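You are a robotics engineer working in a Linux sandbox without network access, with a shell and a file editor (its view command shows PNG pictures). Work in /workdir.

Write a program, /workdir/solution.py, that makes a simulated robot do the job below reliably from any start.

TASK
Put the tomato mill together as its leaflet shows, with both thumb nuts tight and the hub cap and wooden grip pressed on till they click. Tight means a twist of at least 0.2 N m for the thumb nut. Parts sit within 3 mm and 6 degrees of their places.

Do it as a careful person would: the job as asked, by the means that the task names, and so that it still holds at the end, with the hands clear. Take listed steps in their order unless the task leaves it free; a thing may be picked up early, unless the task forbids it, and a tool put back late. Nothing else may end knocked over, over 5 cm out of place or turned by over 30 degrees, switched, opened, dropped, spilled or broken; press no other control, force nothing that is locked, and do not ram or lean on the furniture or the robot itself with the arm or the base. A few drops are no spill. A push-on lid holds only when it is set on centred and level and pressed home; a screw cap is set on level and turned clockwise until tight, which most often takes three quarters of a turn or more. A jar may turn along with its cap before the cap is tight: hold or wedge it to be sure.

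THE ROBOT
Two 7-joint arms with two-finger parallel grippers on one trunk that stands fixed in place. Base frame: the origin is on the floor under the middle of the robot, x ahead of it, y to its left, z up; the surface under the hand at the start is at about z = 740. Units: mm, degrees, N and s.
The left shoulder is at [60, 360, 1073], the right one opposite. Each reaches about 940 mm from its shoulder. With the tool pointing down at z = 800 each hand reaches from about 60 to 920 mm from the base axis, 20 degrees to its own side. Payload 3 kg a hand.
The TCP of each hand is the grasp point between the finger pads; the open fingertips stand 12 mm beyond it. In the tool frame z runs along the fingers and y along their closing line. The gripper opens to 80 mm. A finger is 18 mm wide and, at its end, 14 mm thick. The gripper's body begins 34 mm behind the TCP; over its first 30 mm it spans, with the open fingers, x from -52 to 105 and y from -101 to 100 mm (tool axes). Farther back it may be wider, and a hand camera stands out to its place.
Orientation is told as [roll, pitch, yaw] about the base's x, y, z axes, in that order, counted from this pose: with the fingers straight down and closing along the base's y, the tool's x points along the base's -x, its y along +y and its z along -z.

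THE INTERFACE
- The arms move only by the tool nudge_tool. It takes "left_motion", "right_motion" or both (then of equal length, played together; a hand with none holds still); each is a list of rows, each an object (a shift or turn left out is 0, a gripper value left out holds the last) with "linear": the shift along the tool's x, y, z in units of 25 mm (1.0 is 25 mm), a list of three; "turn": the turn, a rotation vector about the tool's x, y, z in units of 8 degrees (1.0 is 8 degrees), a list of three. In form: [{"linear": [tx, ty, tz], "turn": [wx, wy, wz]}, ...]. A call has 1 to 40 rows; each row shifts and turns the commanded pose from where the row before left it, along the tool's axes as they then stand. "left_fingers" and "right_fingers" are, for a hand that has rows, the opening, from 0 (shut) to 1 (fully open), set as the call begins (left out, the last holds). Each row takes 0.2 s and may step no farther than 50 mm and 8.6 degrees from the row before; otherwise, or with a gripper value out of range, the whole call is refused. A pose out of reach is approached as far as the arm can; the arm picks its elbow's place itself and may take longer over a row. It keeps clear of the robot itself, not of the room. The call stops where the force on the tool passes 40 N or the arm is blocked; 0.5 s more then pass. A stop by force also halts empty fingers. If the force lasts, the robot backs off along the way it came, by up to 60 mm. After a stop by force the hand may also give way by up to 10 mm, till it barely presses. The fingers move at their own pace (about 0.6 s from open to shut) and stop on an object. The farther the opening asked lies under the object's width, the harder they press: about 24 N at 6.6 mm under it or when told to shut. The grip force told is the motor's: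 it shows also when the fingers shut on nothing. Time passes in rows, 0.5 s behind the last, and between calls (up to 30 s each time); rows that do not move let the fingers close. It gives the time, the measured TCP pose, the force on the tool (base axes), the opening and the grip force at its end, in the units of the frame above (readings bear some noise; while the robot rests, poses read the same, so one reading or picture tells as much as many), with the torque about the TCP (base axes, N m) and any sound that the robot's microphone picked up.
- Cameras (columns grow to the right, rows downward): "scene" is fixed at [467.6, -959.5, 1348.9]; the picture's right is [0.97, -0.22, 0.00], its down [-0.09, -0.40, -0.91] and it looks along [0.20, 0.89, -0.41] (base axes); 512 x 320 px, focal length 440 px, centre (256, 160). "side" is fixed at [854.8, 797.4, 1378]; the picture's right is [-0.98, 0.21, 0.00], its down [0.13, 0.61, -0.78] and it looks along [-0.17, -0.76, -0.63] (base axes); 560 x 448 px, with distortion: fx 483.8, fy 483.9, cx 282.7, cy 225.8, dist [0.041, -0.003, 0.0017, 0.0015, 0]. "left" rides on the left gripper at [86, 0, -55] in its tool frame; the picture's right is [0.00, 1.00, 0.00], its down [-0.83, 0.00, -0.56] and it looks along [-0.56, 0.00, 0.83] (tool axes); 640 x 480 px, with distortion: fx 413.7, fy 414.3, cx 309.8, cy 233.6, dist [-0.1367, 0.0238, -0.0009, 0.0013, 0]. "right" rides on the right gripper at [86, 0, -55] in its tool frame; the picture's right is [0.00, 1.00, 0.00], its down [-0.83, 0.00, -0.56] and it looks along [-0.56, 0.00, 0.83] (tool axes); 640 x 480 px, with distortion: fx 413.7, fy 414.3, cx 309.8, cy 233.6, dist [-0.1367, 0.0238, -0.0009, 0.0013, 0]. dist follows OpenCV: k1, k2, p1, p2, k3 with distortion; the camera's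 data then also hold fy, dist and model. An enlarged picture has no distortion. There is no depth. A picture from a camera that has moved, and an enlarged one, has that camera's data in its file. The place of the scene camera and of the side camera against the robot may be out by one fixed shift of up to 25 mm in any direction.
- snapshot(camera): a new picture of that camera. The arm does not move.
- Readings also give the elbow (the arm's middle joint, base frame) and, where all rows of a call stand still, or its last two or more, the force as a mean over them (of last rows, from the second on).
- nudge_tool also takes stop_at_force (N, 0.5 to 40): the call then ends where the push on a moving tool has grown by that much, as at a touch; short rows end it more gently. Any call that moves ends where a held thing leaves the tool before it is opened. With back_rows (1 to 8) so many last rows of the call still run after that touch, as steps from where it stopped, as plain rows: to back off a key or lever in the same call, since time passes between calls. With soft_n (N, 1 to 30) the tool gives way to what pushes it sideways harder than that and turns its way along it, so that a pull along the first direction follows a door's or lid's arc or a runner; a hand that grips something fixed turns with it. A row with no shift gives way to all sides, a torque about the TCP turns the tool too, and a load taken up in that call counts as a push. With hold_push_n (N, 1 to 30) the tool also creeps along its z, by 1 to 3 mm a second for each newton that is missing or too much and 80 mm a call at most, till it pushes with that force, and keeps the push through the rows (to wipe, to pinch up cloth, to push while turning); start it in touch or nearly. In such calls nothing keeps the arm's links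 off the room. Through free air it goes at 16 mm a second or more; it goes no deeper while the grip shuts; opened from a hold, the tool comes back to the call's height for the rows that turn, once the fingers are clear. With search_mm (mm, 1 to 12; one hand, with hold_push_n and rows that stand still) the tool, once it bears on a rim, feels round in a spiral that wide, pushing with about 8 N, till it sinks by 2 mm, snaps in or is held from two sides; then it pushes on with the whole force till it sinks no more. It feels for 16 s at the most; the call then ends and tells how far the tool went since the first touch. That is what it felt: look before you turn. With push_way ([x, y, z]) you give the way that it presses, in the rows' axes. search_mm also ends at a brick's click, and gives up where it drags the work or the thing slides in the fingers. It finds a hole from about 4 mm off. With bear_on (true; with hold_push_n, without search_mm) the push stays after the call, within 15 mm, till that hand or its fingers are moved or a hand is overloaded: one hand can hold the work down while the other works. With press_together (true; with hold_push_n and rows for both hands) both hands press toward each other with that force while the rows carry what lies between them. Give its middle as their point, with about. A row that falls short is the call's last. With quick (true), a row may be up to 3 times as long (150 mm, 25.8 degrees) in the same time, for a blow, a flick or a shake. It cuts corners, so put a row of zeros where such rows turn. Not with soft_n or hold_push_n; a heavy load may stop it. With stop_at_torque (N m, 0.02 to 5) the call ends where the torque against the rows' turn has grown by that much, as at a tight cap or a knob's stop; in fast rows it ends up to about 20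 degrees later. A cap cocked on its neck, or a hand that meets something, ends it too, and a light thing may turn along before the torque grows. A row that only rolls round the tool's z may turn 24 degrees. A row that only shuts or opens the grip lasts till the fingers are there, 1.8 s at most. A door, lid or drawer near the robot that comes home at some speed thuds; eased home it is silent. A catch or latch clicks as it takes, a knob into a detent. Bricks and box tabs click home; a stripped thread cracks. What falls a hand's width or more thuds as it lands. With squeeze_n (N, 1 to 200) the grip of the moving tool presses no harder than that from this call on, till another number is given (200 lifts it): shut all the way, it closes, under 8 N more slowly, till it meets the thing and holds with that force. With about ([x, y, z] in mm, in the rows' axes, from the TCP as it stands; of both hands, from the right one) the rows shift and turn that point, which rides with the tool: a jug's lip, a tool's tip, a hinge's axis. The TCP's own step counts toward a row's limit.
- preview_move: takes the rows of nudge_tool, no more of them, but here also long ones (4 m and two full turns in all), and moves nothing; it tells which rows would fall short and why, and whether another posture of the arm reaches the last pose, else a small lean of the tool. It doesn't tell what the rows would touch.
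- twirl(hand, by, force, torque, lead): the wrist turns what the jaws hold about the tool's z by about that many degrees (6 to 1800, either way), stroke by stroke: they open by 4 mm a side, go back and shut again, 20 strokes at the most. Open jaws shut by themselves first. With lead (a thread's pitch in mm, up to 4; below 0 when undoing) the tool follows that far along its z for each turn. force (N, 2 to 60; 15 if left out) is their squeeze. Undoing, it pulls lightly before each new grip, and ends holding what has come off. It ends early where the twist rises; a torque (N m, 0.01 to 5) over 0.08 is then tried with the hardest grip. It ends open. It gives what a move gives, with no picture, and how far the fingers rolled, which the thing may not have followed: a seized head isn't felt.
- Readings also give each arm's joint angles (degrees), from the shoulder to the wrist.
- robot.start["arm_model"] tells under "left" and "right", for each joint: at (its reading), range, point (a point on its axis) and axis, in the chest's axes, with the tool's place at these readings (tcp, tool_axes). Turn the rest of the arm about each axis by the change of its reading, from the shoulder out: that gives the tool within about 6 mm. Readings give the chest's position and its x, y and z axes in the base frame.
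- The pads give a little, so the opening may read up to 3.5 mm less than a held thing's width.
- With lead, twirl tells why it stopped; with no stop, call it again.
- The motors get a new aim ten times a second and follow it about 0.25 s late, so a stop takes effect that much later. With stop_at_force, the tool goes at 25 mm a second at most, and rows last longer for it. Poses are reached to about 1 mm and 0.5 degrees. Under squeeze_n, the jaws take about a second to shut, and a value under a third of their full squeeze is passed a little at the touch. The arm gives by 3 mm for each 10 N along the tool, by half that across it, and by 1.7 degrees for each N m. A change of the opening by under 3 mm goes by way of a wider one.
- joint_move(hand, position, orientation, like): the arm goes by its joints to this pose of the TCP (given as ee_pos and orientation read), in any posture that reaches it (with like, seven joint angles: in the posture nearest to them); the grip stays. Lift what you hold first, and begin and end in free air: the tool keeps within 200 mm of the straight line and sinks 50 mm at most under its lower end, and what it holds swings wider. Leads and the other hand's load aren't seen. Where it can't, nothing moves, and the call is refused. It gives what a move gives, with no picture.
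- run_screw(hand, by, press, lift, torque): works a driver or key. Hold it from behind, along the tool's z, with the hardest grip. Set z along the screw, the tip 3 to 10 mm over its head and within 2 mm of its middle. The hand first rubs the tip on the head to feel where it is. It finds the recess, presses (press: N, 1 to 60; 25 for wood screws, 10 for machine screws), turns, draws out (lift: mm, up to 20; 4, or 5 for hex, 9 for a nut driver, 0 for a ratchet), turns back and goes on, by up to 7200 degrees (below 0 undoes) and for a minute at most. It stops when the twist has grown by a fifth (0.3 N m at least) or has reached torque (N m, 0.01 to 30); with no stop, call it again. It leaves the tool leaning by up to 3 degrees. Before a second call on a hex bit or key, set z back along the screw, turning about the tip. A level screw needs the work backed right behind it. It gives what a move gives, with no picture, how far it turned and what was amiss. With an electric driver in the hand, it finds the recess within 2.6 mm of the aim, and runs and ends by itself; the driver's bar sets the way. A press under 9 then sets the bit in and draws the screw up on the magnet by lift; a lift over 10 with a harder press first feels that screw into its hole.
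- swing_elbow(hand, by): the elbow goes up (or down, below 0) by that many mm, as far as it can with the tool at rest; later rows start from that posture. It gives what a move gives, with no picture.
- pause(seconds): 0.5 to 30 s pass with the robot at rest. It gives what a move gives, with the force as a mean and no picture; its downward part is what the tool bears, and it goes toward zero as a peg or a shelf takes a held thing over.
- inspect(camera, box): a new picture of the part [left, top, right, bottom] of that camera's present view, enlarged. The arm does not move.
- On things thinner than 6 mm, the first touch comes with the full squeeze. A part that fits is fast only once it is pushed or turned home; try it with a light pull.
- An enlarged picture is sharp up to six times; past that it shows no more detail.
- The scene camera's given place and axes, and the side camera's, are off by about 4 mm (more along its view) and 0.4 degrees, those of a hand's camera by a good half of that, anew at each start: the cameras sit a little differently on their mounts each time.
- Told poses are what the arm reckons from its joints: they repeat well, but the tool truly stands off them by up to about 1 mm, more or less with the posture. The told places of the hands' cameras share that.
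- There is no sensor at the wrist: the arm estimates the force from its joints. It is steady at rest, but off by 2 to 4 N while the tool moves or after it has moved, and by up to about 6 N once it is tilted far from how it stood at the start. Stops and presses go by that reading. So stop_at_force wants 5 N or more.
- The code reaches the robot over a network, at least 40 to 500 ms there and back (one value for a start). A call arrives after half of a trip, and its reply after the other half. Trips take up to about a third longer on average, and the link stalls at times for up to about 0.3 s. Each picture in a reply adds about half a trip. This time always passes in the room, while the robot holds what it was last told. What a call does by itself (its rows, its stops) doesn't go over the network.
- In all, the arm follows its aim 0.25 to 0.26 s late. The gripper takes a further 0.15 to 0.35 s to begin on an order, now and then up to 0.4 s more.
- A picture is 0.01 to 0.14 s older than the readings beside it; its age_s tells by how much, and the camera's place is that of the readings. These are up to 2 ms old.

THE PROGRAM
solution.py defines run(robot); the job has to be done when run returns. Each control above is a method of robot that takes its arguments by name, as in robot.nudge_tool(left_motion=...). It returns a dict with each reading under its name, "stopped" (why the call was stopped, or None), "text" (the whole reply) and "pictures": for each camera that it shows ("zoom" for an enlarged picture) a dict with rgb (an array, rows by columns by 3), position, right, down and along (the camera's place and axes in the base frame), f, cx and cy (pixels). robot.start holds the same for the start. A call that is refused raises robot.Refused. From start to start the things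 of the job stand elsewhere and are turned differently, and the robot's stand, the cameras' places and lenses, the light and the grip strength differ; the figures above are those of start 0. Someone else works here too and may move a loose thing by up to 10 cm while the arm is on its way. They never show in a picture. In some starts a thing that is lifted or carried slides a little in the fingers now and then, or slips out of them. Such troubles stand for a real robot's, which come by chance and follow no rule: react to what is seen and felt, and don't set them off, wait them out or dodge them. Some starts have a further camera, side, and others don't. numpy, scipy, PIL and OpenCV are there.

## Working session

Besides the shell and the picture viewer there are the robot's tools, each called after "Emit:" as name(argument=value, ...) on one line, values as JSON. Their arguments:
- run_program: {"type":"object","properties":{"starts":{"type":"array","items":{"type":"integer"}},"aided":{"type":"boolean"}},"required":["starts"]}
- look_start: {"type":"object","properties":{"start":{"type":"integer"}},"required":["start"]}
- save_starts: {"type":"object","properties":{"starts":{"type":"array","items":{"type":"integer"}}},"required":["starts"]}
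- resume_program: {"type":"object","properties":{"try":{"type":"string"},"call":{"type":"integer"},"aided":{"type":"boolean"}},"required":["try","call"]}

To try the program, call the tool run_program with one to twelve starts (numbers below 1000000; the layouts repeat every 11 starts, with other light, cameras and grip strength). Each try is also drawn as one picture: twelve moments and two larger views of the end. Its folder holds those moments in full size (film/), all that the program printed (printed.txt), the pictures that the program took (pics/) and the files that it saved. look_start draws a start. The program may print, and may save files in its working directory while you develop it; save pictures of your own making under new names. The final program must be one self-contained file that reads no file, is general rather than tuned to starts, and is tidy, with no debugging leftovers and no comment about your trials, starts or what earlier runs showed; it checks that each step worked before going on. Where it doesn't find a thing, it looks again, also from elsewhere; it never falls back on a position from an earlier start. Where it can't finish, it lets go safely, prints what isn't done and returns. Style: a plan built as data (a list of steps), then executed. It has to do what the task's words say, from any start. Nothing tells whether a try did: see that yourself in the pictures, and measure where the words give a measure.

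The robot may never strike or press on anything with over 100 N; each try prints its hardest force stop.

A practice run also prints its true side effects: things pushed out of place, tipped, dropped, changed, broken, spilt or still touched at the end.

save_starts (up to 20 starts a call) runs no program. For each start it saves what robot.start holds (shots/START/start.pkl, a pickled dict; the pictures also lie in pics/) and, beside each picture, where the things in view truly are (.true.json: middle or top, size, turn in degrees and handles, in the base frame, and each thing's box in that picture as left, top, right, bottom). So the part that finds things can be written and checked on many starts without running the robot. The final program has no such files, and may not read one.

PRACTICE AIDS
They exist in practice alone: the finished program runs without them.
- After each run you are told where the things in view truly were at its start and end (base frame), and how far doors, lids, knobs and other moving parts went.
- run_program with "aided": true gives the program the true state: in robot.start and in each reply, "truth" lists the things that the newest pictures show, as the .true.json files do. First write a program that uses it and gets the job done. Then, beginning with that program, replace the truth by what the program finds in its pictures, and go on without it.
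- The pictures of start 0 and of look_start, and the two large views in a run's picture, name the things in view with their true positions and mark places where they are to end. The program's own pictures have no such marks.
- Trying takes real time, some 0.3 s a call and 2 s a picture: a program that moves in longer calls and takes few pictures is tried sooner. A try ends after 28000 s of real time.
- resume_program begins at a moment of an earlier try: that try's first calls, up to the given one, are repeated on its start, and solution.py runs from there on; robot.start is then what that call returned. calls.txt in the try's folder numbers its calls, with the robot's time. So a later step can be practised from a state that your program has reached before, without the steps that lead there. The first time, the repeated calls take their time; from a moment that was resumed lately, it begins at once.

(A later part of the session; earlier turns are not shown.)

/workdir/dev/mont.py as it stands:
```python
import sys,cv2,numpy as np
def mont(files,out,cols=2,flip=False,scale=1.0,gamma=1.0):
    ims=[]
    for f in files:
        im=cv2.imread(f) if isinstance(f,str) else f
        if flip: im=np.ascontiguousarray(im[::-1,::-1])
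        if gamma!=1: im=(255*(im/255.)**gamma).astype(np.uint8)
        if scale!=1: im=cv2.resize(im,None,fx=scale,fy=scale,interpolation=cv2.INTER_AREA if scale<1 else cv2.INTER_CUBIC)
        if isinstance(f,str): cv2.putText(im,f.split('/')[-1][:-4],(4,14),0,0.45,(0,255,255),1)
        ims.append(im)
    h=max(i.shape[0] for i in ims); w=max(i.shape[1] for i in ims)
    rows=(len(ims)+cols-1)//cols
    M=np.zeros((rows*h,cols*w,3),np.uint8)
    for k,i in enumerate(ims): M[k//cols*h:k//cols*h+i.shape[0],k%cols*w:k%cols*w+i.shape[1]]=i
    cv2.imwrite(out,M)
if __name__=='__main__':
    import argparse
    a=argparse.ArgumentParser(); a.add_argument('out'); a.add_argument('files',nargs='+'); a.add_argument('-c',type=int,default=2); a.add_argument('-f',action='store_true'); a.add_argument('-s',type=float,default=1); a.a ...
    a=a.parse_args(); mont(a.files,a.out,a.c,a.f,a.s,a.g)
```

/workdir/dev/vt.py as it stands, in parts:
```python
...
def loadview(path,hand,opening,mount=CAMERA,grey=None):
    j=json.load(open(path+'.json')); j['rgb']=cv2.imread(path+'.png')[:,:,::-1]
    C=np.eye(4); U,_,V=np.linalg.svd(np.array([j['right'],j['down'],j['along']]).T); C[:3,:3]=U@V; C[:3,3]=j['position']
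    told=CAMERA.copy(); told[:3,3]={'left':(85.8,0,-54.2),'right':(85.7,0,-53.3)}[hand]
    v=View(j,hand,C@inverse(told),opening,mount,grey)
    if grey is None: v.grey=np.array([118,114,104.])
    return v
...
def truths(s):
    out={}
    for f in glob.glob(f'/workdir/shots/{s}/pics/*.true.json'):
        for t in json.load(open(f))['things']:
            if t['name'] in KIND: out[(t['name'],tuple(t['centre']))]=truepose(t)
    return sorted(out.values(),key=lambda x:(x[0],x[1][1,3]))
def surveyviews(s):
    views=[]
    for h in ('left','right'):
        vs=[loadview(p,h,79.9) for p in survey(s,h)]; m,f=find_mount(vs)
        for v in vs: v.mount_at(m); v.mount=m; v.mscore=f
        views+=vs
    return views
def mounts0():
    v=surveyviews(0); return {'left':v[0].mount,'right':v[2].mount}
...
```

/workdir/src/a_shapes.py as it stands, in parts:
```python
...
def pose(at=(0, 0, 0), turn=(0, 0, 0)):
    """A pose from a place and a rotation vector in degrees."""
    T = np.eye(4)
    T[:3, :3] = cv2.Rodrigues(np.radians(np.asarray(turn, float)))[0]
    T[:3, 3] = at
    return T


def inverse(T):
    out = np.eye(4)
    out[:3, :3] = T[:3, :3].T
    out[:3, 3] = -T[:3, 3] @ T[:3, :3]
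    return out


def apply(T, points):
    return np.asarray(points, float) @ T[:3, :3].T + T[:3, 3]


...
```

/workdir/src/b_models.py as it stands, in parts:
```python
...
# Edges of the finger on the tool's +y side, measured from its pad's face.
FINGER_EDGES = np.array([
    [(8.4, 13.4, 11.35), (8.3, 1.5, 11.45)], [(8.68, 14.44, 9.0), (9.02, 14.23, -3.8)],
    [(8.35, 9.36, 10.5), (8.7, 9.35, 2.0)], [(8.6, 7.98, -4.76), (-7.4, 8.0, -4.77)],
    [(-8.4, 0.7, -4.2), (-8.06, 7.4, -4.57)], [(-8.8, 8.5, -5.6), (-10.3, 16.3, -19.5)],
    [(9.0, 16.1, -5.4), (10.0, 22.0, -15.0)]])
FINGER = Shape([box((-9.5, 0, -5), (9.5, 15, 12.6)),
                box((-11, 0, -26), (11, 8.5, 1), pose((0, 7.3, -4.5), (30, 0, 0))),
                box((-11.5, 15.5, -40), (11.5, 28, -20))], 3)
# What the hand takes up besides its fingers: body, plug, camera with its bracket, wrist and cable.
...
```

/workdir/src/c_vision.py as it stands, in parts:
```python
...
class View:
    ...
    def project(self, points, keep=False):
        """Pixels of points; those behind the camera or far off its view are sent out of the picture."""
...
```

```bash
cd /workdir; cat src/c_vision.py; cat dev/vt.py; cat dev/v1.py dev/v2.py
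```

```text
# ---------------------------------------------------------------- pictures

TABLE = 740.0
CAMERA = pose((86, 0, -55)) @ pose(turn=(0, -34.2, 0)) @ pose(turn=(0, 0, 90))   # in the tool frame
# Colours as log(red / green) and log(blue / green) against the table's grey, and how far they may stray.
TONES = {"red": (1.15, -0.1, 0.45), "brass": (0.25, -1.2, 0.5), "wood": (0.33, -0.5, 0.2),
         "steel": (0, 0, 0.16), "white": (0.03, -0.05, 0.12), "black": (0, 0, 0.35)}


def finger_bodies(tool, opening):
    return [(FINGER, tool @ pose(turn=(0, 0, angle)) @ pose((0, opening / 2, 0))) for angle in (0, 180)]


class View:
    """A picture of a hand's camera, with the hand's pose and opening when it was taken."""

    def __init__(self, picture, hand, tool, opening, mount=CAMERA, grey=None):
        self.image = np.asarray(picture["rgb"], np.float32)
        self.focal = np.array([picture["f"], picture.get("fy") or picture["f"]], float)
        self.centre = np.array([picture["cx"], picture["cy"]], float) - 0.5
        self.lens = np.zeros(5) if picture.get("dist") is None else np.array(picture["dist"], float)
        self.size = np.array(self.image.shape[1::-1])
        self.hand, self.tool, self.opening, self.grey = hand, tool, opening, grey
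        self.smooth = cv2.GaussianBlur(self.image, (0, 0), max(0.7, self.focal[0] / 1500))
        self.mount_at(mount)

    def mount_at(self, mount):
        self.camera = self.tool @ mount
        self.eye, self.back = self.camera[:3, 3], inverse(self.camera)
        self.fingers = finger_bodies(self.tool, self.opening)
        self.free = np.ones(self.image.shape[:2], np.uint8)
        for shape, T in self.fingers:
            for solid in shape.solids:
                spots = self.project(apply(T, solid.edges(4)[:, 0]), keep=True)
                cv2.fillConvexPoly(self.free, cv2.convexHull(np.round(spots).astype(np.int32)), 0)

    def project(self, points, keep=False):
        """Pixels of points; those behind the camera or far off its view are sent out of the picture."""
        p = apply(self.back, points)
        depth = np.maximum(p[..., 2], 1)
        x, y = p[..., 0] / depth, p[..., 1] / depth
        k1, k2, p1, p2, _ = self.lens
        r2 = np.minimum(x * x + y * y, 1.7)
        gain = 1 + k1 * r2 + k2 * r2 * r2
        spots = np.stack([x * gain + 2 * p1 * x * y + p2 * (r2 + 2 * x * x),
                          y * gain + p1 * (r2 + 2 * y * y) + 2 * p2 * x * y], -1) * self.focal + self.centre
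        return spots if keep else np.where((p[..., 2] > 20)[..., None], spots, -1000)

    def within(self, spots, border=3):
        return ((spots >= border) & (spots < self.size - 1 - border)).all(-1)

    def sample(self, spots, image=None):
        shape = spots.shape[:-1]
        grid = spots.reshape(len(spots), -1, 2).astype(np.float32)
        out = cv2.remap(self.smooth if image is None else image, grid, None, cv2.INTER_LINEAR,
                        borderMode=cv2.BORDER_REPLICATE)
        return out.reshape(shape + out.shape[2:])

    def sees(self, points, bodies):
        """Which of the points lie in the picture and aren't hidden by the fingers or the bodies."""
        seen = self.within(self.project(points))
        for shape, T in self.fingers + bodies:
            back = inverse(T)
            if seen.any():
                seen[seen] = ~shape.hides(apply(back, points[seen]), apply(back, self.eye))
        return seen

    def tone(self, colours, tone):
        """How well colours of this picture go with the named tone, from 0 to 1."""
        red, blue, spread = TONES[tone]
        c = np.log((colours + 6) / (self.grey + 6))
        off_red, off_blue = c[..., 0] - c[..., 1] - red, c[..., 2] - c[..., 1] - blue
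        match = np.exp(-(off_red ** 2 + off_blue ** 2) / (2 * spread ** 2))
        if tone == "black":
            match = match * np.clip((-0.25 - c[..., 1]) / 0.35, 0, 1)
        if tone == "white":
            match = match * np.clip((c[..., 1] + 0.35) / 0.35, 0, 1)
        return match


# ---------------------------------------------------------------- fitting a model to pictures

Fit = namedtuple("Fit", "pose edges colour seen spread")
REACH = 14      # samples on either side of an edge


def profiles(view, points, ways, span):
    """Edge strength across each model edge, within span mm, and how a shift of the point moves across it."""
    spots = view.project(points)
    slopes = np.stack([view.project(points + 0.1 * axis) - spots for axis in (X, Y, Z)], -1) / 0.1
    along = np.einsum("nij,nj->ni", slopes, ways)
    weight = np.linalg.norm(along, axis=1)
    along = unit(along)
    across = along[:, ::-1] * (1, -1)
    gradient = np.einsum("ni,nij->nj", across, slopes)
    scale = np.linalg.norm(gradient, axis=1)
    blur = max(1.0, view.focal[0] / 900)
    pitch = np.maximum(span * scale / (REACH - 2), 0.6 * blur)
    offsets = np.arange(-REACH - 1, REACH + 2)[None, :, None] * pitch[:, None, None] * across[:, None]
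    reach = np.maximum(0.4 * scale, 0.9)[:, None, None] * along[:, None]
    colours = sum(view.sample(spots[:, None] + offsets + k * reach) for k in (-1, 0, 1)) / 3
    level = np.sqrt(colours.mean(-1)[:, 1:-1] + 20)
    change = np.linalg.norm(colours[:, 2:] - colours[:, :-2], axis=-1) / level
    floor = max(0.3, 2.0 * np.percentile(change, 30))
    return change, floor, gradient / scale[:, None], pitch / scale, np.minimum(weight / scale, 1), 1 / scale


def peaks(change, floor, pitch):
    """The four strongest edges of each profile: their offsets in mm and their strengths."""
    before, here, after = change[:, :-2], change[:, 1:-1], change[:, 2:]
    top = np.where((here > before) & (here >= after), here, 0)
    best = np.argsort(-top, 1)[:, :4]
    before, here, after, top = (np.take_along_axis(v, best, 1) for v in (before, here, after, top))
    offset = best + 1 - REACH + np.clip(0.5 * (before - after) / np.minimum(before - 2 * here + after, -1e-6), -0.5, 0.5)
    strength = top ** 2 / (top ** 2 + floor ** 2) * (0.35 + 0.65 * top / (top[:, :1] + 1e-6))
    return offset * pitch[:, None], strength


def fit_edges(edges, T, views, spread, spans, axes=None):
    """Move the pose T till the model's edges lie on the pictures' edges.

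    edges(view, T) gives the visible edges in the model's frame. spread is how far T may be out: three
    shifts and three turns along the axes given (the base's, if none). Returns the pose, the share of
    the edges that were found, their number, and how far the pose may still be out.
    """
    basis = np.kron(np.eye(2), np.eye(3) if axes is None else axes[:3, :3]) * np.maximum(spread, 1e-3)
    start, state, found, count, normal = T, np.zeros(6), 0.0, 0, np.eye(6)
    for turn, span in enumerate(spans):
        rows = []
        if turn < 2:
            models = [edges(view, T) for view in views]
        for view, (points, ways) in zip(views, models):
            if len(points):
                arms = points @ T[:3, :3].T
                change, floor, gradient, pitch, weight, pixel = profiles(view, arms + T[:3, 3], ways @ T[:3, :3].T, span)
                slope = np.hstack([gradient, np.radians(np.cross(arms, gradient))]) @ basis
                rows.append((slope, *peaks(change, floor, pitch), weight, pixel))
        if not rows:
            break
        slope, offset, strength, weight, pixel = (np.concatenate(v) for v in zip(*rows))
        count, step = len(slope), np.zeros(6)
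        grain = np.maximum(0.7 * pixel, 0.15)
        if turn == 0:
            step = best_step(slope, offset, strength * weight[:, None], span)
        for width in np.geomspace(max(span / 5, 0.3), max(span / 12, 0.2), 6):
            width = np.maximum(width, grain)
            miss = offset - (slope @ step)[:, None]
            share = strength * np.exp(-0.5 * (miss / width[:, None]) ** 2)
            total = share.sum(1)
            trust = weight * total / (total + 0.25) / width ** 2 * min(1.0, 150 / count)
            normal = slope.T @ (slope * trust[:, None]) + np.eye(6)
            pull = slope.T @ (trust * (share * miss).sum(1) / (total + 1e-9)) - (state + step)
            step = step + np.linalg.solve(normal, pull)
        miss = (offset - (slope @ step)[:, None]) / np.maximum(grain * 1.3, 0.35)[:, None]
        found = float(np.average((strength * np.exp(-0.5 * miss ** 2)).max(1), weights=weight + 1e-6))
        state = state + step
        move = basis @ state
        T = nudged(start, move[:3], move[3:])
    return T, found, count, np.sqrt(np.diag(basis @ np.linalg.inv(normal) @ basis.T))


def best_step(slope, offset, strength, span):
    """The step that meets the most edges, out of a grid over the three ways that move them most."""
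    every = max(1, len(slope) // 250)
    slope, offset, strength = slope[::every], offset[::every], strength[::every]
    sizes, ways = np.linalg.eigh(slope.T @ slope / len(slope))
    width = span / 7
    ladders = []
    for size, way in zip(np.sqrt(np.maximum(sizes[-3:], 1e-9)), ways.T[-3:]):
        limit = min(2.5, span / (1.4 * size))
        rungs = int(min(limit * size * 1.4 / width, 7))
        ladders.append(np.outer(np.linspace(-limit, limit, 2 * rungs + 1) * (rungs > 0), way))
    steps = (ladders[0][:, None, None] + ladders[1][None, :, None] + ladders[2][None, None]).reshape(-1, 6)
    grid = np.linspace(-2 * span, 2 * span, 85)
    table = (strength[:, :, None] * np.exp(-0.5 * ((offset[:, :, None] - grid) / width) ** 2)).max(1)
    cells = np.clip(np.round((steps @ slope.T - grid[0]) / (grid[1] - grid[0])), 0, 84).astype(int)
    return steps[np.argmax(table[np.arange(len(slope)), cells].mean(1) - 0.004 * (steps ** 2).sum(1))]


def fit(shape, T, views, spread, others=(), spans=(4, 1.5, 1), axes=None):
    """Fit a shape to the views; others are the bodies that may hide it."""
    others = [(s, U) for s, U in others if np.linalg.norm(apply(U, s.middle) - apply(T, shape.middle))
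              < s.radius + shape.radius + 120]

    def edges(view, T):
        points, ways = shape.outline(apply(inverse(T), view.eye))
        inside = np.flatnonzero(view.within(view.project(apply(T, points))))
        inside = inside[::len(inside) // 500 + 1]
        seen = inside[view.sees(apply(T, points[inside]), [(shape, T)] + others)]
        return points[seen], ways[seen]

    T, found, count, spread = fit_edges(edges, T, views, spread, spans, axes)
    matches = [np.zeros(0)]
    every = len(shape.skin) // 250 + 1
    points, normals, tones = apply(T, shape.skin[::every]), shape.normals[::every] @ T[:3, :3].T, shape.tones[::every]
    for view in views:
        seen = dots(unit(view.eye - points), normals) > 0.25
        seen[seen] = view.sees(points[seen] + 0.3 * normals[seen], [(shape, T)] + others)
        for tone in set(tones[seen]):
            matches.append(view.tone(view.sample(view.project(points[seen & (tones == tone)])), tone))
    matches = np.concatenate(matches)
    return Fit(T, found, float(matches.mean()) if len(matches) else 0.0, count, spread)


def find_mount(views):
    """Where the camera truly sits on the hand, from the fingers' edges in its pictures."""
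    share = np.linspace(0, 1, 14)[:, None, None]
    points = (FINGER_EDGES[:, 0] * (1 - share) + FINGER_EDGES[:, 1] * share).reshape(-1, 3)
    ways = np.tile(unit(FINGER_EDGES[:, 1] - FINGER_EDGES[:, 0]), (len(share), 1))
    back = inverse(CAMERA)

    def edges(view, T):
        near = points + (0, view.opening / 2, 0)
        p, w = np.vstack([near, near * (1, -1, 1)]), np.vstack([ways, ways * (1, -1, 1)])
        p, w = apply(back, p), w @ back[:3, :3].T
        seen = view.within(view.project(apply(T, p)))
        return p[seen], w[seen]

    for view in views:
        view.eye, view.back = np.zeros(3), np.eye(4)
    tries = [fit_edges(edges, pose((0, 0, depth)), views, (3, 3, 4, 0.05, 0.05, 0.3), (7, 2, 1, 0.7))
             for depth in (-10, -5, 0, 5, 10)]
    T, found, _, _ = max(tries, key=lambda t: t[1])
    return CAMERA @ inverse(T), found
import sys,json,glob,os,time,pickle
src=''.join(open(f).read() for f in sorted(glob.glob('/workdir/src/[a-d]_*.py')))
exec(compile(src,'src','exec'))
sys.path.insert(0,'/workdir/dev')
from mont import mont
R0=np.diag([-1.,1.,-1.])
def loadview(path,hand,opening,mount=CAMERA,grey=None):
    j=json.load(open(path+'.json')); j['rgb']=cv2.imread(path+'.png')[:,:,::-1]
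    C=np.eye(4); U,_,V=np.linalg.svd(np.array([j['right'],j['down'],j['along']]).T); C[:3,:3]=U@V; C[:3,3]=j['position']
    told=CAMERA.copy(); told[:3,3]={'left':(85.8,0,-54.2),'right':(85.7,0,-53.3)}[hand]
    v=View(j,hand,C@inverse(told),opening,mount,grey)
    if grey is None: v.grey=np.array([118,114,104.])
    return v
def draw(view,bodies,crop=None,out=400,gamma=0.8,others=()):
    im=(255*(view.image/255)**gamma).astype(np.uint8)[:,:,::-1].copy(); allp=[]
    for shape,T in bodies:
        p,w=shape.outline(apply(inverse(T),view.eye)); p=apply(T,p); p=p[view.sees(p,list(bodies)+list(others))]; allp.append(view.project(p))
    allp=np.vstack(allp)
    if len(allp)==0: return np.zeros((out,out,3),np.uint8)
    lo,hi=allp.min(0),allp.max(0); c=(lo+hi)/2; h=max(hi-lo)/2*1.15+4
    s=out/(2*h); M=np.array([[-s,0,out/2+s*c[0]],[0,-s,out/2+s*c[1]]])
    im=cv2.warpAffine(im,M,(out,out),flags=cv2.INTER_CUBIC)
    for q in allp@M[:,:2].T+M[:,2]: cv2.circle(im,(int(q[0]*16),int(q[1]*16)),12,(0,255,0),-1,cv2.LINE_AA,4)
    return im
def survey(s,h): return [f[:-4] for f in sorted(glob.glob(f'/workdir/runs/008_start{s}/pics/*_{h}.png'))[1:3]]
def drawfingers(v,m):
    im=(255*(v.image/255)**.6).astype(np.uint8)[:,:,::-1].copy(); im=cv2.resize(im,None,fx=2,fy=2,interpolation=cv2.INTER_CUBIC); v.mount_at(m)
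    for a,b in FINGER_EDGES:
        for s in (1,-1):
            p=(np.linspace(a,b,10)+(0,v.opening/2,0))*(1,s,1)
            for q in (v.project(apply(v.tool,p))+0.5)*2-0.5: cv2.circle(im,(int(q[0]*16),int(q[1]*16)),16,(0,255,0),-1,cv2.LINE_AA,4)
    return np.hstack([im[640:,60:380],im[640:,860:1180]])
KIND={'mill stand':'stand','catch cup':'cup','mill bowl':'bowl','sieve disc':'sieve','paddle spindle':'spindle','steel spring':'spring','bridge bar':'bridge','spacer sleeve':'sleeve','crank arm':'crank','thumb nut':'nut','hub cap':'cap','wooden grip':'grip'}
def truepose(t):
    k=KIND[t['name']]; T=pose((t['centre'][0],t['centre'][1],t['foot_top_z'][0]),(0,0,t['yaw']))
    if k=='crank': T=T@pose((-22,0,0))
    if k=='spindle': T=T@pose((3.5,3.5,0))
    return k,T
def truths(s):
    out={}
    for f in glob.glob(f'/workdir/shots/{s}/pics/*.true.json'):
        for t in json.load(open(f))['things']:
            if t['name'] in KIND: out[(t['name'],tuple(t['centre']))]=truepose(t)
    return sorted(out.values(),key=lambda x:(x[0],x[1][1,3]))
def surveyviews(s):
    views=[]
    for h in ('left','right'):
        vs=[loadview(p,h,79.9) for p in survey(s,h)]; m,f=find_mount(vs)
        for v in vs: v.mount_at(m); v.mount=m; v.mscore=f
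        views+=vs
    return views
def mounts0():
    v=surveyviews(0); return {'left':v[0].mount,'right':v[2].mount}
def spindlefix(T): return T
exec(open('/workdir/dev/vt.py').read())
for s in (0,1,2,3,4,5,6,7,8,9,10,13):
    views=surveyviews(s); TT=truths(s); o=[]
    for h,vs in (('left',views[:2]),('right',views[2:])):
        m=vs[0].mount; e=[]
        for k,T in TT:
            if k in (('stand','bridge','cup') if h=='left' else ('stand','sieve','grip')):
                r=fit(SHAPES[k],T,vs,(4,4,4,.3,.3,2),spans=(6,2,1)); e.append('%s'%np.round(r.pose[:3,3]-T[:3,3],1))
        o.append('%s %.2f %s'%(np.round((inverse(CAMERA)@m)[:3,3],1),vs[0].mscore,' '.join(e)))
    print(s,' | '.join(o))
exec(open('/workdir/dev/vt.py').read())
M=mounts0(); ims=[]
A='runs/012_start0/pics/'; B='runs/014_start0/pics/'; C='runs/016_start0/pics/'
for k,p,h,w,dz,yaw in (('bridge','runs/007_start0/pics/008_left','left',27.9,14,0),('bridge',B+'409_zoom','left',27.9,13.6,0),('sieve',A+'211_zoom','left',11,21.4,0),('nut',B+'441_zoom','left',26.3,15.2,0),('crank',C+'097_zoom','right',24.5,16.5,0),('sleeve',B+'352_zoom','left',18.2,23.3,0)):
    v=loadview(p,h,w,M[h]); T=v.tool@pose((0,0,dz))@pose(turn=(0,180,0))
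    r=fit(SHAPES[k],T,[v],(3,3,3,.3,.3,1),spans=(4,1.5,1)); G=inverse(v.tool)@r.pose
    print(k,dz,np.round(G[:3,3],1),'%.2f'%r.edges); ims.append(draw(v,[(SHAPES[k],r.pose)],out=420))
mont(ims,'v/a.png',3)
for p,h,w in (('runs/007_start0/pics/008_left','left',27.9),('runs/007_start0/pics/003_left','left',48),('runs/007_start0/pics/000_left','left',79.9)):
    m,f=find_mount([loadview(p,h,w)]); print(np.round(m[:3,3],1),f)
```

```bash
cd /workdir; cat dev/base0.py dev/base1.py; cat dev/t1.py
```

```text
import numpy as np, cv2, pickle
from scipy.spatial.transform import Rotation as Rot
R0=np.diag([-1.,1.,-1.])
def rot(rpy): return Rot.from_euler('xyz',rpy,degrees=True).as_matrix()@R0
class Arm:
    def __init__(s,robot):
        s.r=robot; s.last=robot.start; s.cmd={h:s.pose(h) for h in ('left','right')}
    def pose(s,h): return np.array(s.last[h+'_ee_pos'],float), rot(s.last[h+'_orientation'])
    def rows(s,h,p1,R1,step=45,astep=8):
        p,R=s.cmd[h]; p1=np.array(p1,float)
        w=Rot.from_matrix(R.T@R1).as_rotvec()
        n=int(max(1,np.ceil(np.linalg.norm(p1-p)/step),np.ceil(np.degrees(np.linalg.norm(w))/astep)))
        out=[]
        for i in range(n):
            Ri=R@Rot.from_rotvec(w*i/n).as_matrix()
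            out.append({'linear':(Ri.T@(p1-p)/n/25).tolist(),'turn':(np.degrees(w)/n/8).tolist()})
        return out
    def go(s,h,p1,rpy,fingers=None,step=45,**k):
        R1=rot(rpy) if np.shape(rpy)==(3,) else rpy
        rows=s.rows(h,p1,R1,step)
        for i in range(0,len(rows),40):
            a={h+'_motion':rows[i:i+40]}
            if fingers is not None: a[h+'_fingers']=fingers
            s.last=s.r.nudge_tool(**a,**k)
        s.cmd[h]=s.pose(h) if s.last['stopped'] else (np.array(p1,float),R1)
        print(h,'->',np.round(p1,1),'| at',s.last[h+'_ee_pos'],s.last[h+'_orientation'],s.last['stopped'],'F',s.last[h+'_force'],'w',s.last[h+'_width'],'t',s.last['time_s'])
        return s.last
def proj(P,p):
    d=np.array(P,float)-p['position']; x=d@p['right']/(d@p['along']); y=d@p['down']/(d@p['along'])
    k1,k2,p1,p2,k3=p.get('dist',np.zeros(5)); r2=x*x+y*y; g=1+k1*r2+k2*r2*r2
    return p['cx']+p['f']*(x*g+2*p1*x*y+p2*(r2+2*x*x)), p['cy']+p.get('fy',p['f'])*(y*g+p1*(r2+2*y*y)+2*p2*x*y)
def aim(target,rpy,dist):
    R=rot(rpy); return np.array(target,float)-dist*R@np.array([-0.562,0,0.827])-R@np.array([86,0,-55.])
def zoom(robot,h,pic,P,size):
    u,v=proj(P,pic); d=(np.array(P)-pic['position'])@pic['along']; s=max(40,size/2*pic['f']/d)
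    box=[int(max(0,u-s*4/3)),int(max(0,v-s)),int(min(640,u+s*4/3)),int(min(480,v+s))]
    return robot.inspect(camera=h,box=box)
def Rz(a): return Rot.from_euler('z',a,degrees=True).as_matrix()
def lean(yaw,tilt,az):
    """tool at this yaw, fingers tipped by tilt towards azimuth az"""
    ax=np.array([np.sin(np.radians(az)),-np.cos(np.radians(az)),0])
    return Rot.from_rotvec(ax*np.radians(tilt)).as_matrix()@Rz(yaw)@R0
def u(a): return np.array([np.cos(np.radians(a)),np.sin(np.radians(a)),0])
def at(p,z): return np.array([p[0],p[1],z],float)
def truth(robot,name,cam='side'):
    T=robot.snapshot(camera=cam)['truth']
    out=[t for t in T if t['name']==name]
    print('TRUTH',[(t['name'],t['centre'],t['yaw'],t['tilt'],t['foot_top_z']) for t in out]); return out
def path(a,h,poses,**k):
    p,R=a.cmd[h]; rows=[]
    for p1,R1 in poses:
        rows.append({'linear':(R.T@(p1-p)/25).tolist(),'turn':(np.degrees(Rot.from_matrix(R.T@R1).as_rotvec())/8).tolist()}); p,R=p1,R1
    a.last=a.r.nudge_tool(**{h+'_motion':rows},**k)
    a.cmd[h]=a.pose(h) if a.last['stopped'] else (p,R)
    show(a,h,'path')
def show(a,h,tag):
    r=a.last; print(tag,r[h+'_ee_pos'],r[h+'_orientation'],r[h+'_force'],r[h+'_torque'],r[h+'_width'],(r['stopped'] or '')[:90],[(k,v) for k,v in r.items() if 'sound' in k or 'hear' in k])
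def go(s,h,p1,R1,fingers=None,step=45,**k):
    rows=s.rows(h,p1,R1,step)
    for i in range(0,len(rows),40):
        a={h+'_motion':rows[i:i+40]}
        if fingers is not None: a[h+'_fingers']=fingers
        s.last=s.r.nudge_tool(**a,**k)
        if s.last['stopped']: break
    s.cmd[h]=((s.pose(h)[0],R1) if s.last['stopped'] else (np.array(p1,float),R1))
    if s.last['stopped']: show(s,h,'STOP')
Arm.go=go
def grip(a,h,f):
    a.last=a.r.nudge_tool(**{h+'_motion':[{},{},{}],h+'_fingers':f}); show(a,h,'grip')
def shot(a,h,P,size=90):
    p=a.r.snapshot(camera=h)['pictures'][h]; zoom(a.r,h,p,P,size)
def things(robot):
    T={}
    for c in ('side','scene'):
        for t in robot.snapshot(camera=c)['truth']:
            if t['centre'] not in [x['centre'] for x in T.get(t['name'],[])]: T.setdefault(t['name'],[]).append(t)
    return T
def tell(robot,*names):
    T=things(robot)
    for n in names: print('  TRUE',[(n,t['centre'],t['yaw'],t['tilt'],t['foot_top_z']) for t in T.get(n,[])])
    return T
def pick(a,h,p,R,w,up=1000,pic=True):
    p=np.array(p,float)
    a.go(h,at(a.cmd[h][0],max(up,a.cmd[h][0][2])),a.cmd[h][1]); a.go(h,at(p,up),R,min(1,w/80)); a.go(h,p+[0,0,50],R)
    if pic: shot(a,h,p)
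    a.go(h,p,R,step=8); grip(a,h,0); a.go(h,p+[0,0,30],R,step=8)
    if pic: shot(a,h,p+[0,0,22])
def put(a,h,p,R,w,up):
    p=np.array(p,float)
    a.go(h,at(a.cmd[h][0],up),a.cmd[h][1],step=25); a.go(h,at(p,up),R,step=25); a.go(h,p+[0,0,5],R,step=20); a.go(h,p-[0,0,4],R,step=1.5,stop_at_force=6); grip(a,h,min(1,w/80)); a.go(h,at(p,1000),R)
def insert(a,h,p,R):
    p=np.array(p,float)
    for k in range(4):
        a.go(h,p-[0,0,3],R,step=2,stop_at_force=6)
        z=a.last[h+'_ee_pos'][2]
        if z<p[2]+2: return
        q=at(p,z-3); rad=1.5+0.5*k
        path(a,h,[(q+rad*u(t),R) for t in range(0,360,30)]+[(q,R)]*2)
def go(s,h,p1,R1,fingers=None,step=45,**k):
    p0=s.cmd[h][0]; p1=np.array(p1,float)
    rows=s.rows(h,p1,R1,step)
    for i in range(0,len(rows),40):
        a={h+'_motion':rows[i:i+40]}
        if fingers is not None: a[h+'_fingers']=fingers
        s.last=s.r.nudge_tool(**a,**k)
        if s.last['stopped']: break
    m=s.pose(h)[0]
    if s.last['stopped']:
        d=(p1-p0)/np.linalg.norm(p1-p0); s.cmd[h]=(p0+d*((m-p0)@d),R1); show(s,h,'STOP')
    else:
        e=m-p1; s.cmd[h]=(p1,R1)
        if not k and np.abs(e).max()>1.8: print('drift',np.round(e,1)); s.cmd[h]=(p1+e*(np.abs(e)>1.8),R1)
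Arm.go=go
def fine(a,h,p,R):
    a.go(h,p,R,step=10); a.go(h,np.array(p)-[0,0,0.01],R); show(a,h,'fine %s'%np.round(p,1))
def carry(a,h,c,R,up,via=None):
    via=[645,135] if via is None else via
    a.go(h,at(via,a.cmd[h][0][2]),R,step=20); a.go(h,at(via,up),R,step=20); a.go(h,at(c,up),R,step=20)
def resume(robot):
    robot.start=robot.pause(seconds=0.5); return Arm(robot)
def extra(r): print('   ',[l for l in r['text'].split('\n') if not l.startswith(('left_','right_','chest','time'))][:6])
def press(a,h,p,R):
    for f in (10,20,30):
        a.go(h,np.array(p)-[0,0,12],R,step=1.5,stop_at_force=f); show(a,h,'press %d'%f); extra(a.last)
        if 'click' in a.last['text']: return
def run(robot):
    a=Arm(robot); L='left'; Rr='right'
    R=lean(0,0,0); p=np.array([817.6,197,0])
    pick(a,L,[628,68,755],R,50,pic=False)
    carry(a,L,p,R,950,[660,197]); fine(a,L,at(p,935),R); shot(a,L,at(p,918),70)
    insert(a,L,at(p,924),R)
    for k in range(4):
        a.last=robot.twirl(hand=L,by=1800,force=15,torque=0.3,lead=1.25); show(a,L,'twirl %.0f'%a.last['time_s']); extra(a.last); tell(robot,'thumb nut')
        if a.last['fingers rolled']<1000: break
    a.cmd[L]=a.pose(L); a.go(L,a.cmd[L][0]+[0,0,40],a.cmd[L][1]); shot(a,L,at(p,905),70); a.go(L,[600,300,1000],R)
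    s=[772,-80]
    for y in (7,97):
        R=lean(y,0,0); a.go(Rr,at(s,900),R,0.5); a.go(Rr,at(s,814),R,step=15); grip(a,Rr,0); grip(a,Rr,0.5); a.go(Rr,at(s,900),R)
    T=tell(robot,'paddle spindle')
    R=lean(0,0,0); a.go(Rr,[700,-150,950],lean(100,0,0))
    R=lean(194,25,14); pick(a,Rr,[876,-149,767],R,50,900,pic=False); put(a,Rr,[640,-180,767],R,50,850)
    a.go(Rr,[640,-180,950],lean(100,0,0)); R=lean(0,0,0)
    pin=at([672,-78],0)+26*u(-56); hub=at([672,-78],0)-22*u(-56)
    pick(a,Rr,[640,-180,772],R,50,900,pic=False); R=lean(90,0,0); a.go(Rr,at(a.cmd[Rr][0],830),R); a.go(Rr,at(pin,830),R,step=20); fine(a,Rr,at(pin,805),R); shot(a,Rr,at(pin,775),70)
    a.go(Rr,at(pin,770),R,step=1.5,stop_at_force=6); extra(a.last); press(a,Rr,at(pin,784),R); grip(a,Rr,0.5); a.go(Rr,at(pin,830),R); shot(a,Rr,at(pin,765),90)
    tell(robot,'wooden grip','crank arm')
    R=lean(-56,0,0); pick(a,Rr,at(hub,756),R,50,900,pic=False); a.go(Rr,at(hub,880),R,step=20); R=lean(-83,0,0); a.go(Rr,at(s,880),R,step=20); fine(a,Rr,at(s,863),R); shot(a,Rr,at(s,842),70)
    insert(a,Rr,at(s,837.5),R); grip(a,Rr,0.5); a.go(Rr,at(s,890),R); shot(a,Rr,at(s,830),100)
    tell(robot,'wooden grip','crank arm','paddle spindle')
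    R=lean(0,0,0); pick(a,Rr,[719,-163,754.5],R,45,920,pic=False); a.go(Rr,[690,-163,790],R); a.go(Rr,[690,-163,900],R,step=20); R=lean(-60,0,0); a.go(Rr,at(s,900),R,step=20); fine(a,Rr,at(s,862),R); shot(a,Rr,at(s,842),70)
    a.go(Rr,at(s,840),R,step=1.5,stop_at_force=6); extra(a.last); press(a,Rr,at(s,848),R); grip(a,Rr,0.5); a.go(Rr,at(s,900),R); shot(a,Rr,at(s,835),90)
    tell(robot,'wooden grip','crank arm','paddle spindle','hub cap')
```

View /workdir/start0/pics/000_side.png

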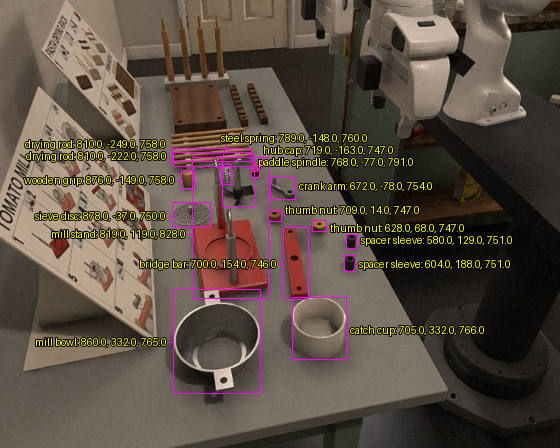

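```bash
cd /workdir; cat dev/mont.py; ls runs/008_start0/pics runs/008_start0; ls shots/0/pics; python3 dev/mont.py v/a.png $(ls runs/008_start0/pics/*_left.png | sed -n 2,3p) $(ls runs/008_start0/pics/*_right.png | sed -n 2,3p) -c 2 -f; cat shots/0/pics/000_side.true.json | head -c 3500
```

```text
import sys,cv2,numpy as np
def mont(files,out,cols=2,flip=False,scale=1.0,gamma=1.0):
    ims=[]
    for f in files:
        im=cv2.imread(f) if isinstance(f,str) else f
        if flip: im=np.ascontiguousarray(im[::-1,::-1])
        if gamma!=1: im=(255*(im/255.)**gamma).astype(np.uint8)
        if scale!=1: im=cv2.resize(im,None,fx=scale,fy=scale,interpolation=cv2.INTER_AREA if scale<1 else cv2.INTER_CUBIC)
        if isinstance(f,str): cv2.putText(im,f.split('/')[-1][:-4],(4,14),0,0.45,(0,255,255),1)
        ims.append(im)
    h=max(i.shape[0] for i in ims); w=max(i.shape[1] for i in ims)
    rows=(len(ims)+cols-1)//cols
    M=np.zeros((rows*h,cols*w,3),np.uint8)
    for k,i in enumerate(ims): M[k//cols*h:k//cols*h+i.shape[0],k%cols*w:k%cols*w+i.shape[1]]=i
    cv2.imwrite(out,M)
if __name__=='__main__':
    import argparse
    a=argparse.ArgumentParser(); a.add_argument('out'); a.add_argument('files',nargs='+'); a.add_argument('-c',type=int,default=2); a.add_argument('-f',action='store_true'); a.add_argument('-s',type=float,default=1); a.add_argument('-g',type=float,default=1)
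    a=a.parse_args(); mont(a.files,a.out,a.c,a.f,a.s,a.g)
runs/008_start0:
calls.txt
film
film.png
pics
printed.txt
solution.py

runs/008_start0/pics:
000_left.json
000_left.png
000_right.json
000_right.png
000_scene.json
000_scene.png
000_side.json
000_side.png
002_left.json
002_left.png
003_right.json
003_right.png
005_left.json
005_left.png
006_right.json
006_right.png
011_right.json
011_right.png
012_zoom.json
012_zoom.png
013_zoom.json
013_zoom.png
016_right.json
016_right.png
017_zoom.json
017_zoom.png
018_zoom.json
018_zoom.png
022_right.json
022_right.png
023_zoom.json
023_zoom.png
024_zoom.json
024_zoom.png
000_left.json
000_left.png
000_left.true.json
000_right.json
000_right.png
000_right.true.json
000_scene.json
000_scene.png
000_scene.true.json
000_side.json
000_side.png
000_side.true.json
{"time_s": 0.0, "things": [{"name": "mill stand", "centre": [819.0, 119.0, 828.0], "size": [190.0, 115.0, 176.0], "yaw": -89.0, "tilt": 0, "foot_top_z": [740.0, 916.0], "box": [192, 157, 268, 298]}, {"name": "catch cup", "centre": [705.0, 332.0, 766.0], "size": [82.0, 82.0, 52.0], "yaw": -82.0, "tilt": 0, "foot_top_z": [740.0, 792.0], "box": [292, 297, 346, 359]}, {"name": "mill bowl", "centre": [860.0, 332.0, 765.0], "size": [182.0, 126.0, 50.0], "yaw": -90.0, "tilt": 0, "foot_top_z": [740.0, 790.0], "box": [173, 289, 260, 393]}, {"name": "sieve disc", "centre": [878.0, -37.0, 750.0], "size": [80.0, 80.0, 21.0], "yaw": -85.0, "tilt": 0, "foot_top_z": [740.0, 761.0], "box": [172, 202, 210, 226]}, {"name": "paddle spindle", "centre": [768.0, -77.0, 791.0], "size": [71.0, 68.0, 102.0], "yaw": -83.0, "tilt": 0, "foot_top_z": [740.0, 842.0], "box": [222, 157, 254, 206]}, {"name": "steel spring", "centre": [789.0, -148.0, 760.0], "size": [21.0, 21.0, 41.0], "yaw": -71.0, "tilt":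 0, "foot_top_z": [740.0, 781.0], "box": [221, 164, 231, 184]}, {"name": "bridge bar", "centre": [700.0, 154.0, 746.0], "size": [182.0, 28.0, 12.0], "yaw": -98.0, "tilt": 0, "foot_top_z": [740.0, 752.0], "box": [283, 227, 308, 299]}, {"name": "spacer sleeve", "centre": [580.0, 129.0, 751.0], "size": [19.0, 19.0, 22.0], "yaw": -86.0, "tilt": 0, "foot_top_z": [740.0, 762.0], "box": [346, 234, 357, 248]}, {"name": "spacer sleeve", "centre": [604.0, 188.0, 751.0], "size": [19.0, 19.0, 22.0], "yaw": -55.0, "tilt": 0, "foot_top_z": [740.0, 762.0], "box": [344, 255, 355, 271]}, {"name": "crank arm", "centre": [672.0, -78.0, 754.0], "size": [68.0, 25.0, 28.0], "yaw": -56.0, "tilt": 0, "foot_top_z": [740.0, 768.0], "box": [270, 177, 295, 199]}, {"name": "thumb nut", "centre": [628.0, 68.0, 747.0], "size": [27.0, 27.0, 14.0], "yaw": -33.0, "tilt": 0, "foot_top_z": [740.0, 754.0], "box": [312, 220, 326, 231]}, {"name": "thumb nut", "centre": [709.0, 14.0, 747.0], "size": [27.0, 27.0, 14.0], "yaw": -19.0, "tilt": 0, "foot_top_z": [740.0, 754.0], "box": [268, 210, 281, 221]}, {"name": "hub cap", "centre": [719.0, -163.0, 747.0], "size": [21.0, 21.0, 14.0], "yaw": -124.0, "tilt": 0, "foot_top_z": [740.0, 754.0], "box": [251, 168, 259, 177]}, {"name": "wooden grip", "centre": [876.0, -149.0, 758.0], "size": [25.0, 25.0, 36.0], "yaw": -91.0, "tilt": 0, "foot_top_z": [740.0, 776.0], "box": [181, 170, 194, 188]}, {"name": "drying rod", "centre": [810.0, -222.0, 758.0], "size": [12.0, 190.0, 12.0], "yaw": -90.0, "tilt": 0, "foot_top_z": [752.0, 764.0], "box": [173, 152, 253, 166]}, {"name": "drying rod", "centre": [810.0, -249.0, 758.0], "size": [12.0, 190.0, 12.0], "yaw": -90.0, "tilt": 0, "foot_top_z": [752.0, 764.0], "box": [172, 148, 251, 161]}]}
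```

View /workdir/v/a.png

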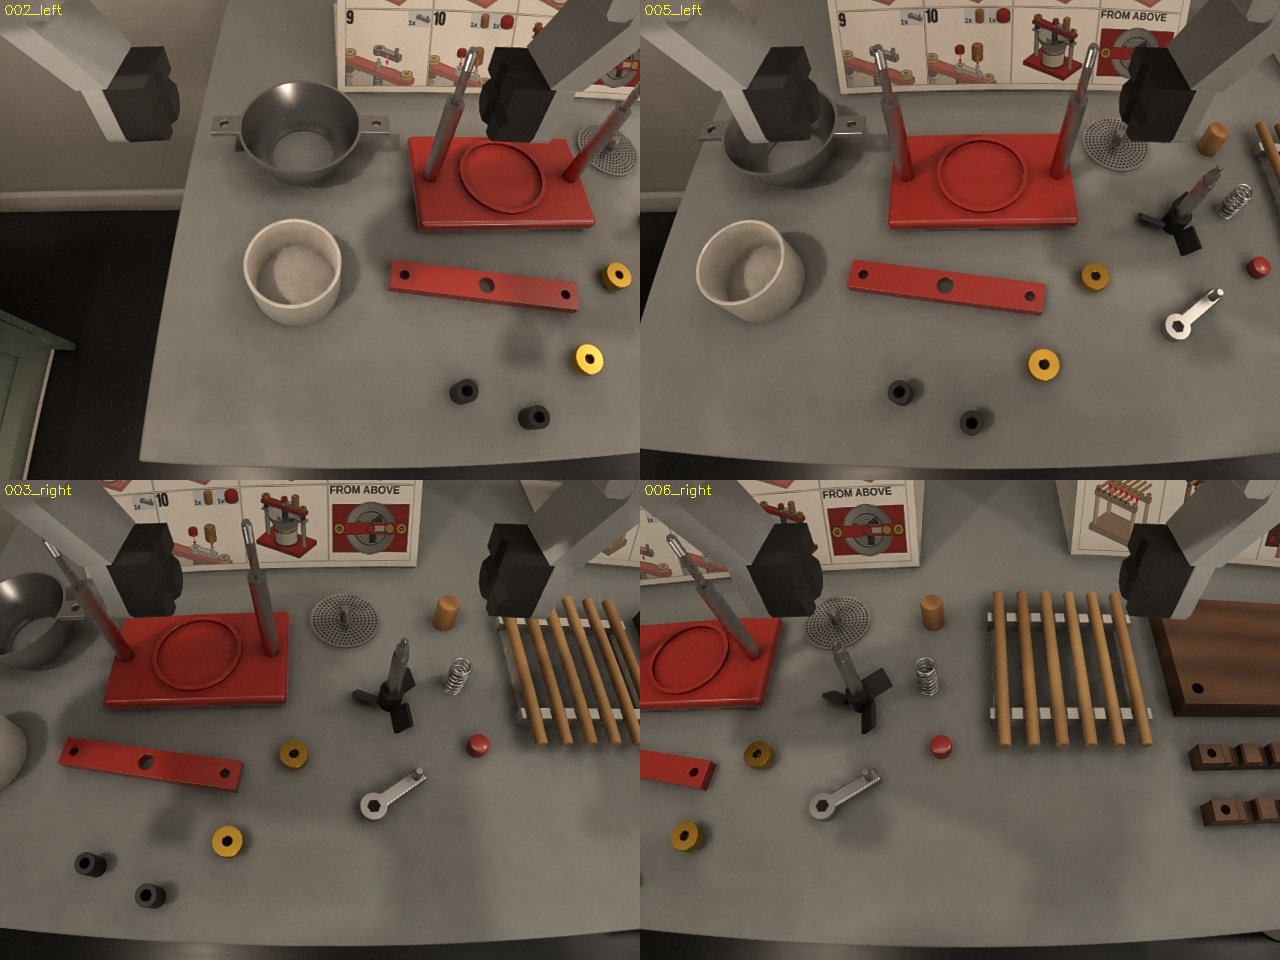

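```bash
cd /workdir; cat > dev/v3.py <<'E'
exec(open('/workdir/dev/vt.py').read())
import sys
FINGER_EDGES[:]=FINGER_EDGES+np.array([float(x) for x in sys.argv[1:4]])
E=[]
for s in (0,1,2,3,4,5,6,7,8,9,10,13):
    views=surveyviews(s); TT=truths(s)
    for h,vs in (('left',views[:2]),('right',views[2:])):
        e=[]
        for k,T in TT:
            if k in (('stand','bridge','cup','bowl') if h=='left' else ('stand','sieve','crank')):
                r=fit(SHAPES[k],T,vs,(4,4,4,.3,.3,2),spans=(6,2,1)); e.append(r.pose[:3,3]-T[:3,3])
        E.append(np.median(e,0))
E=np.array(E); print('left',E[::2].mean(0).round(2),E[::2].std(0).round(2),'right',E[1::2].mean(0).round(2),E[1::2].std(0).round(2))
M=mounts0()
A='runs/012_start0/pics/'; B='runs/014_start0/pics/'; C='runs/016_start0/pics/'
for k,p,h,w,dz,yaw in (('bridge','runs/007_start0/pics/008_left','left',27.9,14,0),('bridge',B+'409_zoom','left',27.9,13.6,0),('sieve',A+'211_zoom','left',11,21.4,0),('crank',C+'097_zoom','right',24.5,16.5,0)):
    v=loadview(p,h,w,M[h]); T=v.tool@pose((0,0,dz))@pose(turn=(0,180,0))
    r=fit(SHAPES[k],T,[v],(3,3,3,.3,.3,1),spans=(4,1.5,1)); G=inverse(v.tool)@r.pose
    print(k,dz,np.round(G[:3,3],1),'%.2f'%r.edges)
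E
python3 dev/v3.py 0 0 0; python3 dev/v3.py 0 0 -2; grep -n "" runs/016_start0/calls.txt | sed -n 1,12p | cut -c1-200
```

```text
left [ 0.2   0.46 -1.94] [0.96 0.66 0.98] right [-0.28  0.36 -1.85] [0.92 0.83 0.73]
bridge 14 [-0.5  0.1 15.7] 0.88
bridge 13.6 [-2.6  0.  16. ] 0.92
sieve 21.4 [ 0.3  0.  23.2] 0.73
crank 16.5 [-1.4  0.1 18.5] 0.74
left [ 0.5   0.46 -0.01] [0.95 0.65 0.98] right [0.05 0.39 0.08] [0.93 0.83 0.73]
bridge 14 [-0.5  0.1 13.7] 0.88
bridge 13.6 [-2.6  0.  14. ] 0.92
sieve 21.4 [ 0.3  0.  21.2] 0.72
crank 16.5 [-1.4  0.1 16.6] 0.73
1:1 1.3 s nudge_tool
2:2 3.5 s nudge_tool
3:3 5.9 s nudge_tool
4:4 7.9 s nudge_tool
5:5 9.5 s nudge_tool
6:6 10.9 s nudge_tool
7:7 12.9 s nudge_tool
8:8 15.3 s nudge_tool
9:9 17.7 s nudge_tool
10:10 18.7 s nudge_tool
11:11 19.5 s nudge_tool
12:12 19.7 s snapshot
```

```bash
cd /workdir; python3 - <<'E'
import re
s=open('src/b_models.py').read()
a=s.index('FINGER_EDGES = '); b=s.index('FINGER = ')
s=s[:a]+'''FINGER_EDGES = np.array([
    [(8.4, 13.4, 9.35), (8.3, 1.5, 9.45)], [(8.68, 14.44, 7.0), (9.02, 14.23, -5.8)],
    [(8.35, 9.36, 8.5), (8.7, 9.35, 0.0)], [(8.6, 7.98, -6.76), (-7.4, 8.0, -6.77)],
    [(-8.4, 0.7, -6.2), (-8.06, 7.4, -6.57)], [(-8.8, 8.5, -7.6), (-10.3, 16.3, -21.5)],
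    [(9.0, 16.1, -7.4), (10.0, 22.0, -17.0)]])
'''+s[b:]
s=s.replace('box((-9.5, 0, -5), (9.5, 15, 12.6))','box((-9.5, 0, -7), (9.5, 15, 12))').replace('pose((0, 7.3, -4.5), (30, 0, 0))','pose((0, 7.3, -6.5), (30, 0, 0))').replace('(11.5, 28, -20)','(11.5, 28, -22)')
open('src/b_models.py','w').write(s)
E
cat runs/008_start0/pics/011_right.json; echo; cat runs/008_start0/pics/012_zoom.json; echo; cat > dev/v4.py <<'E'
exec(open('/workdir/dev/vt.py').read())
for s in (0,1,2,3,4,5,6,7):
  P=sorted(glob.glob(f'runs/008_start{s}/pics/0[12]*.png'))
  for i in range(0,len(P),3):
    a=loadview(P[i][:-4],'right',79.9); b=loadview(P[i+1][:-4],'right',79.9)
    # map zoom pixels to the plain picture and find the residual shift
    u,v=np.meshgrid(np.arange(b.size[0]),np.arange(b.size[1])); d=np.dstack([(u-b.centre[0])/b.focal[0],(v-b.centre[1])/b.focal[1],np.ones_like(u)])*300
    W=apply(b.camera,d); q=a.project(W).astype(np.float32)
    im=cv2.remap(a.image.mean(2),q,None,cv2.INTER_CUBIC); k=b.focal[0]/a.focal[0]
    g=cv2.GaussianBlur(b.image.mean(2),(0,0),k*0.5)
    M=np.eye(2,3,dtype=np.float32)
    try:
        cc,M=cv2.findTransformECC(g,im,M,cv2.MOTION_TRANSLATION)
        print(s,round(k,2),np.round(M[:,2]/k,2),round(cc,3))
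    except Exception as e: print('x')
E
python3 dev/v4.py
```

```text
{"position": [469.6, -249.9, 925.8], "right": [-0.0036, 1.0, -0.0024], "down": [0.9953, 0.0033, -0.0976], "along": [-0.0976, -0.0028, -0.9953], "f": 413.7, "cx": 309.8, "cy": 233.6, "fy": 414.3, "dist": [-0.1367, 0.0238, -0.0009, 0.0013, 0], "model": "radial", "age_s": 0.028}
{"position": [469.5, -249.9, 925.7], "right": [-0.0036, 1.0, -0.0024], "down": [0.9952, 0.0033, -0.0977], "along": [-0.0977, -0.0028, -0.9953], "f": 1013.2, "cx": 875.3, "cy": -214.7, "age_s": 0.021}
0 2.45 [ 1.13 -1.21] 0.891
0 2.6 [ 0.63 -1.44] 0.95
0 2.7 [ 0.29 -1.33] 0.974
```

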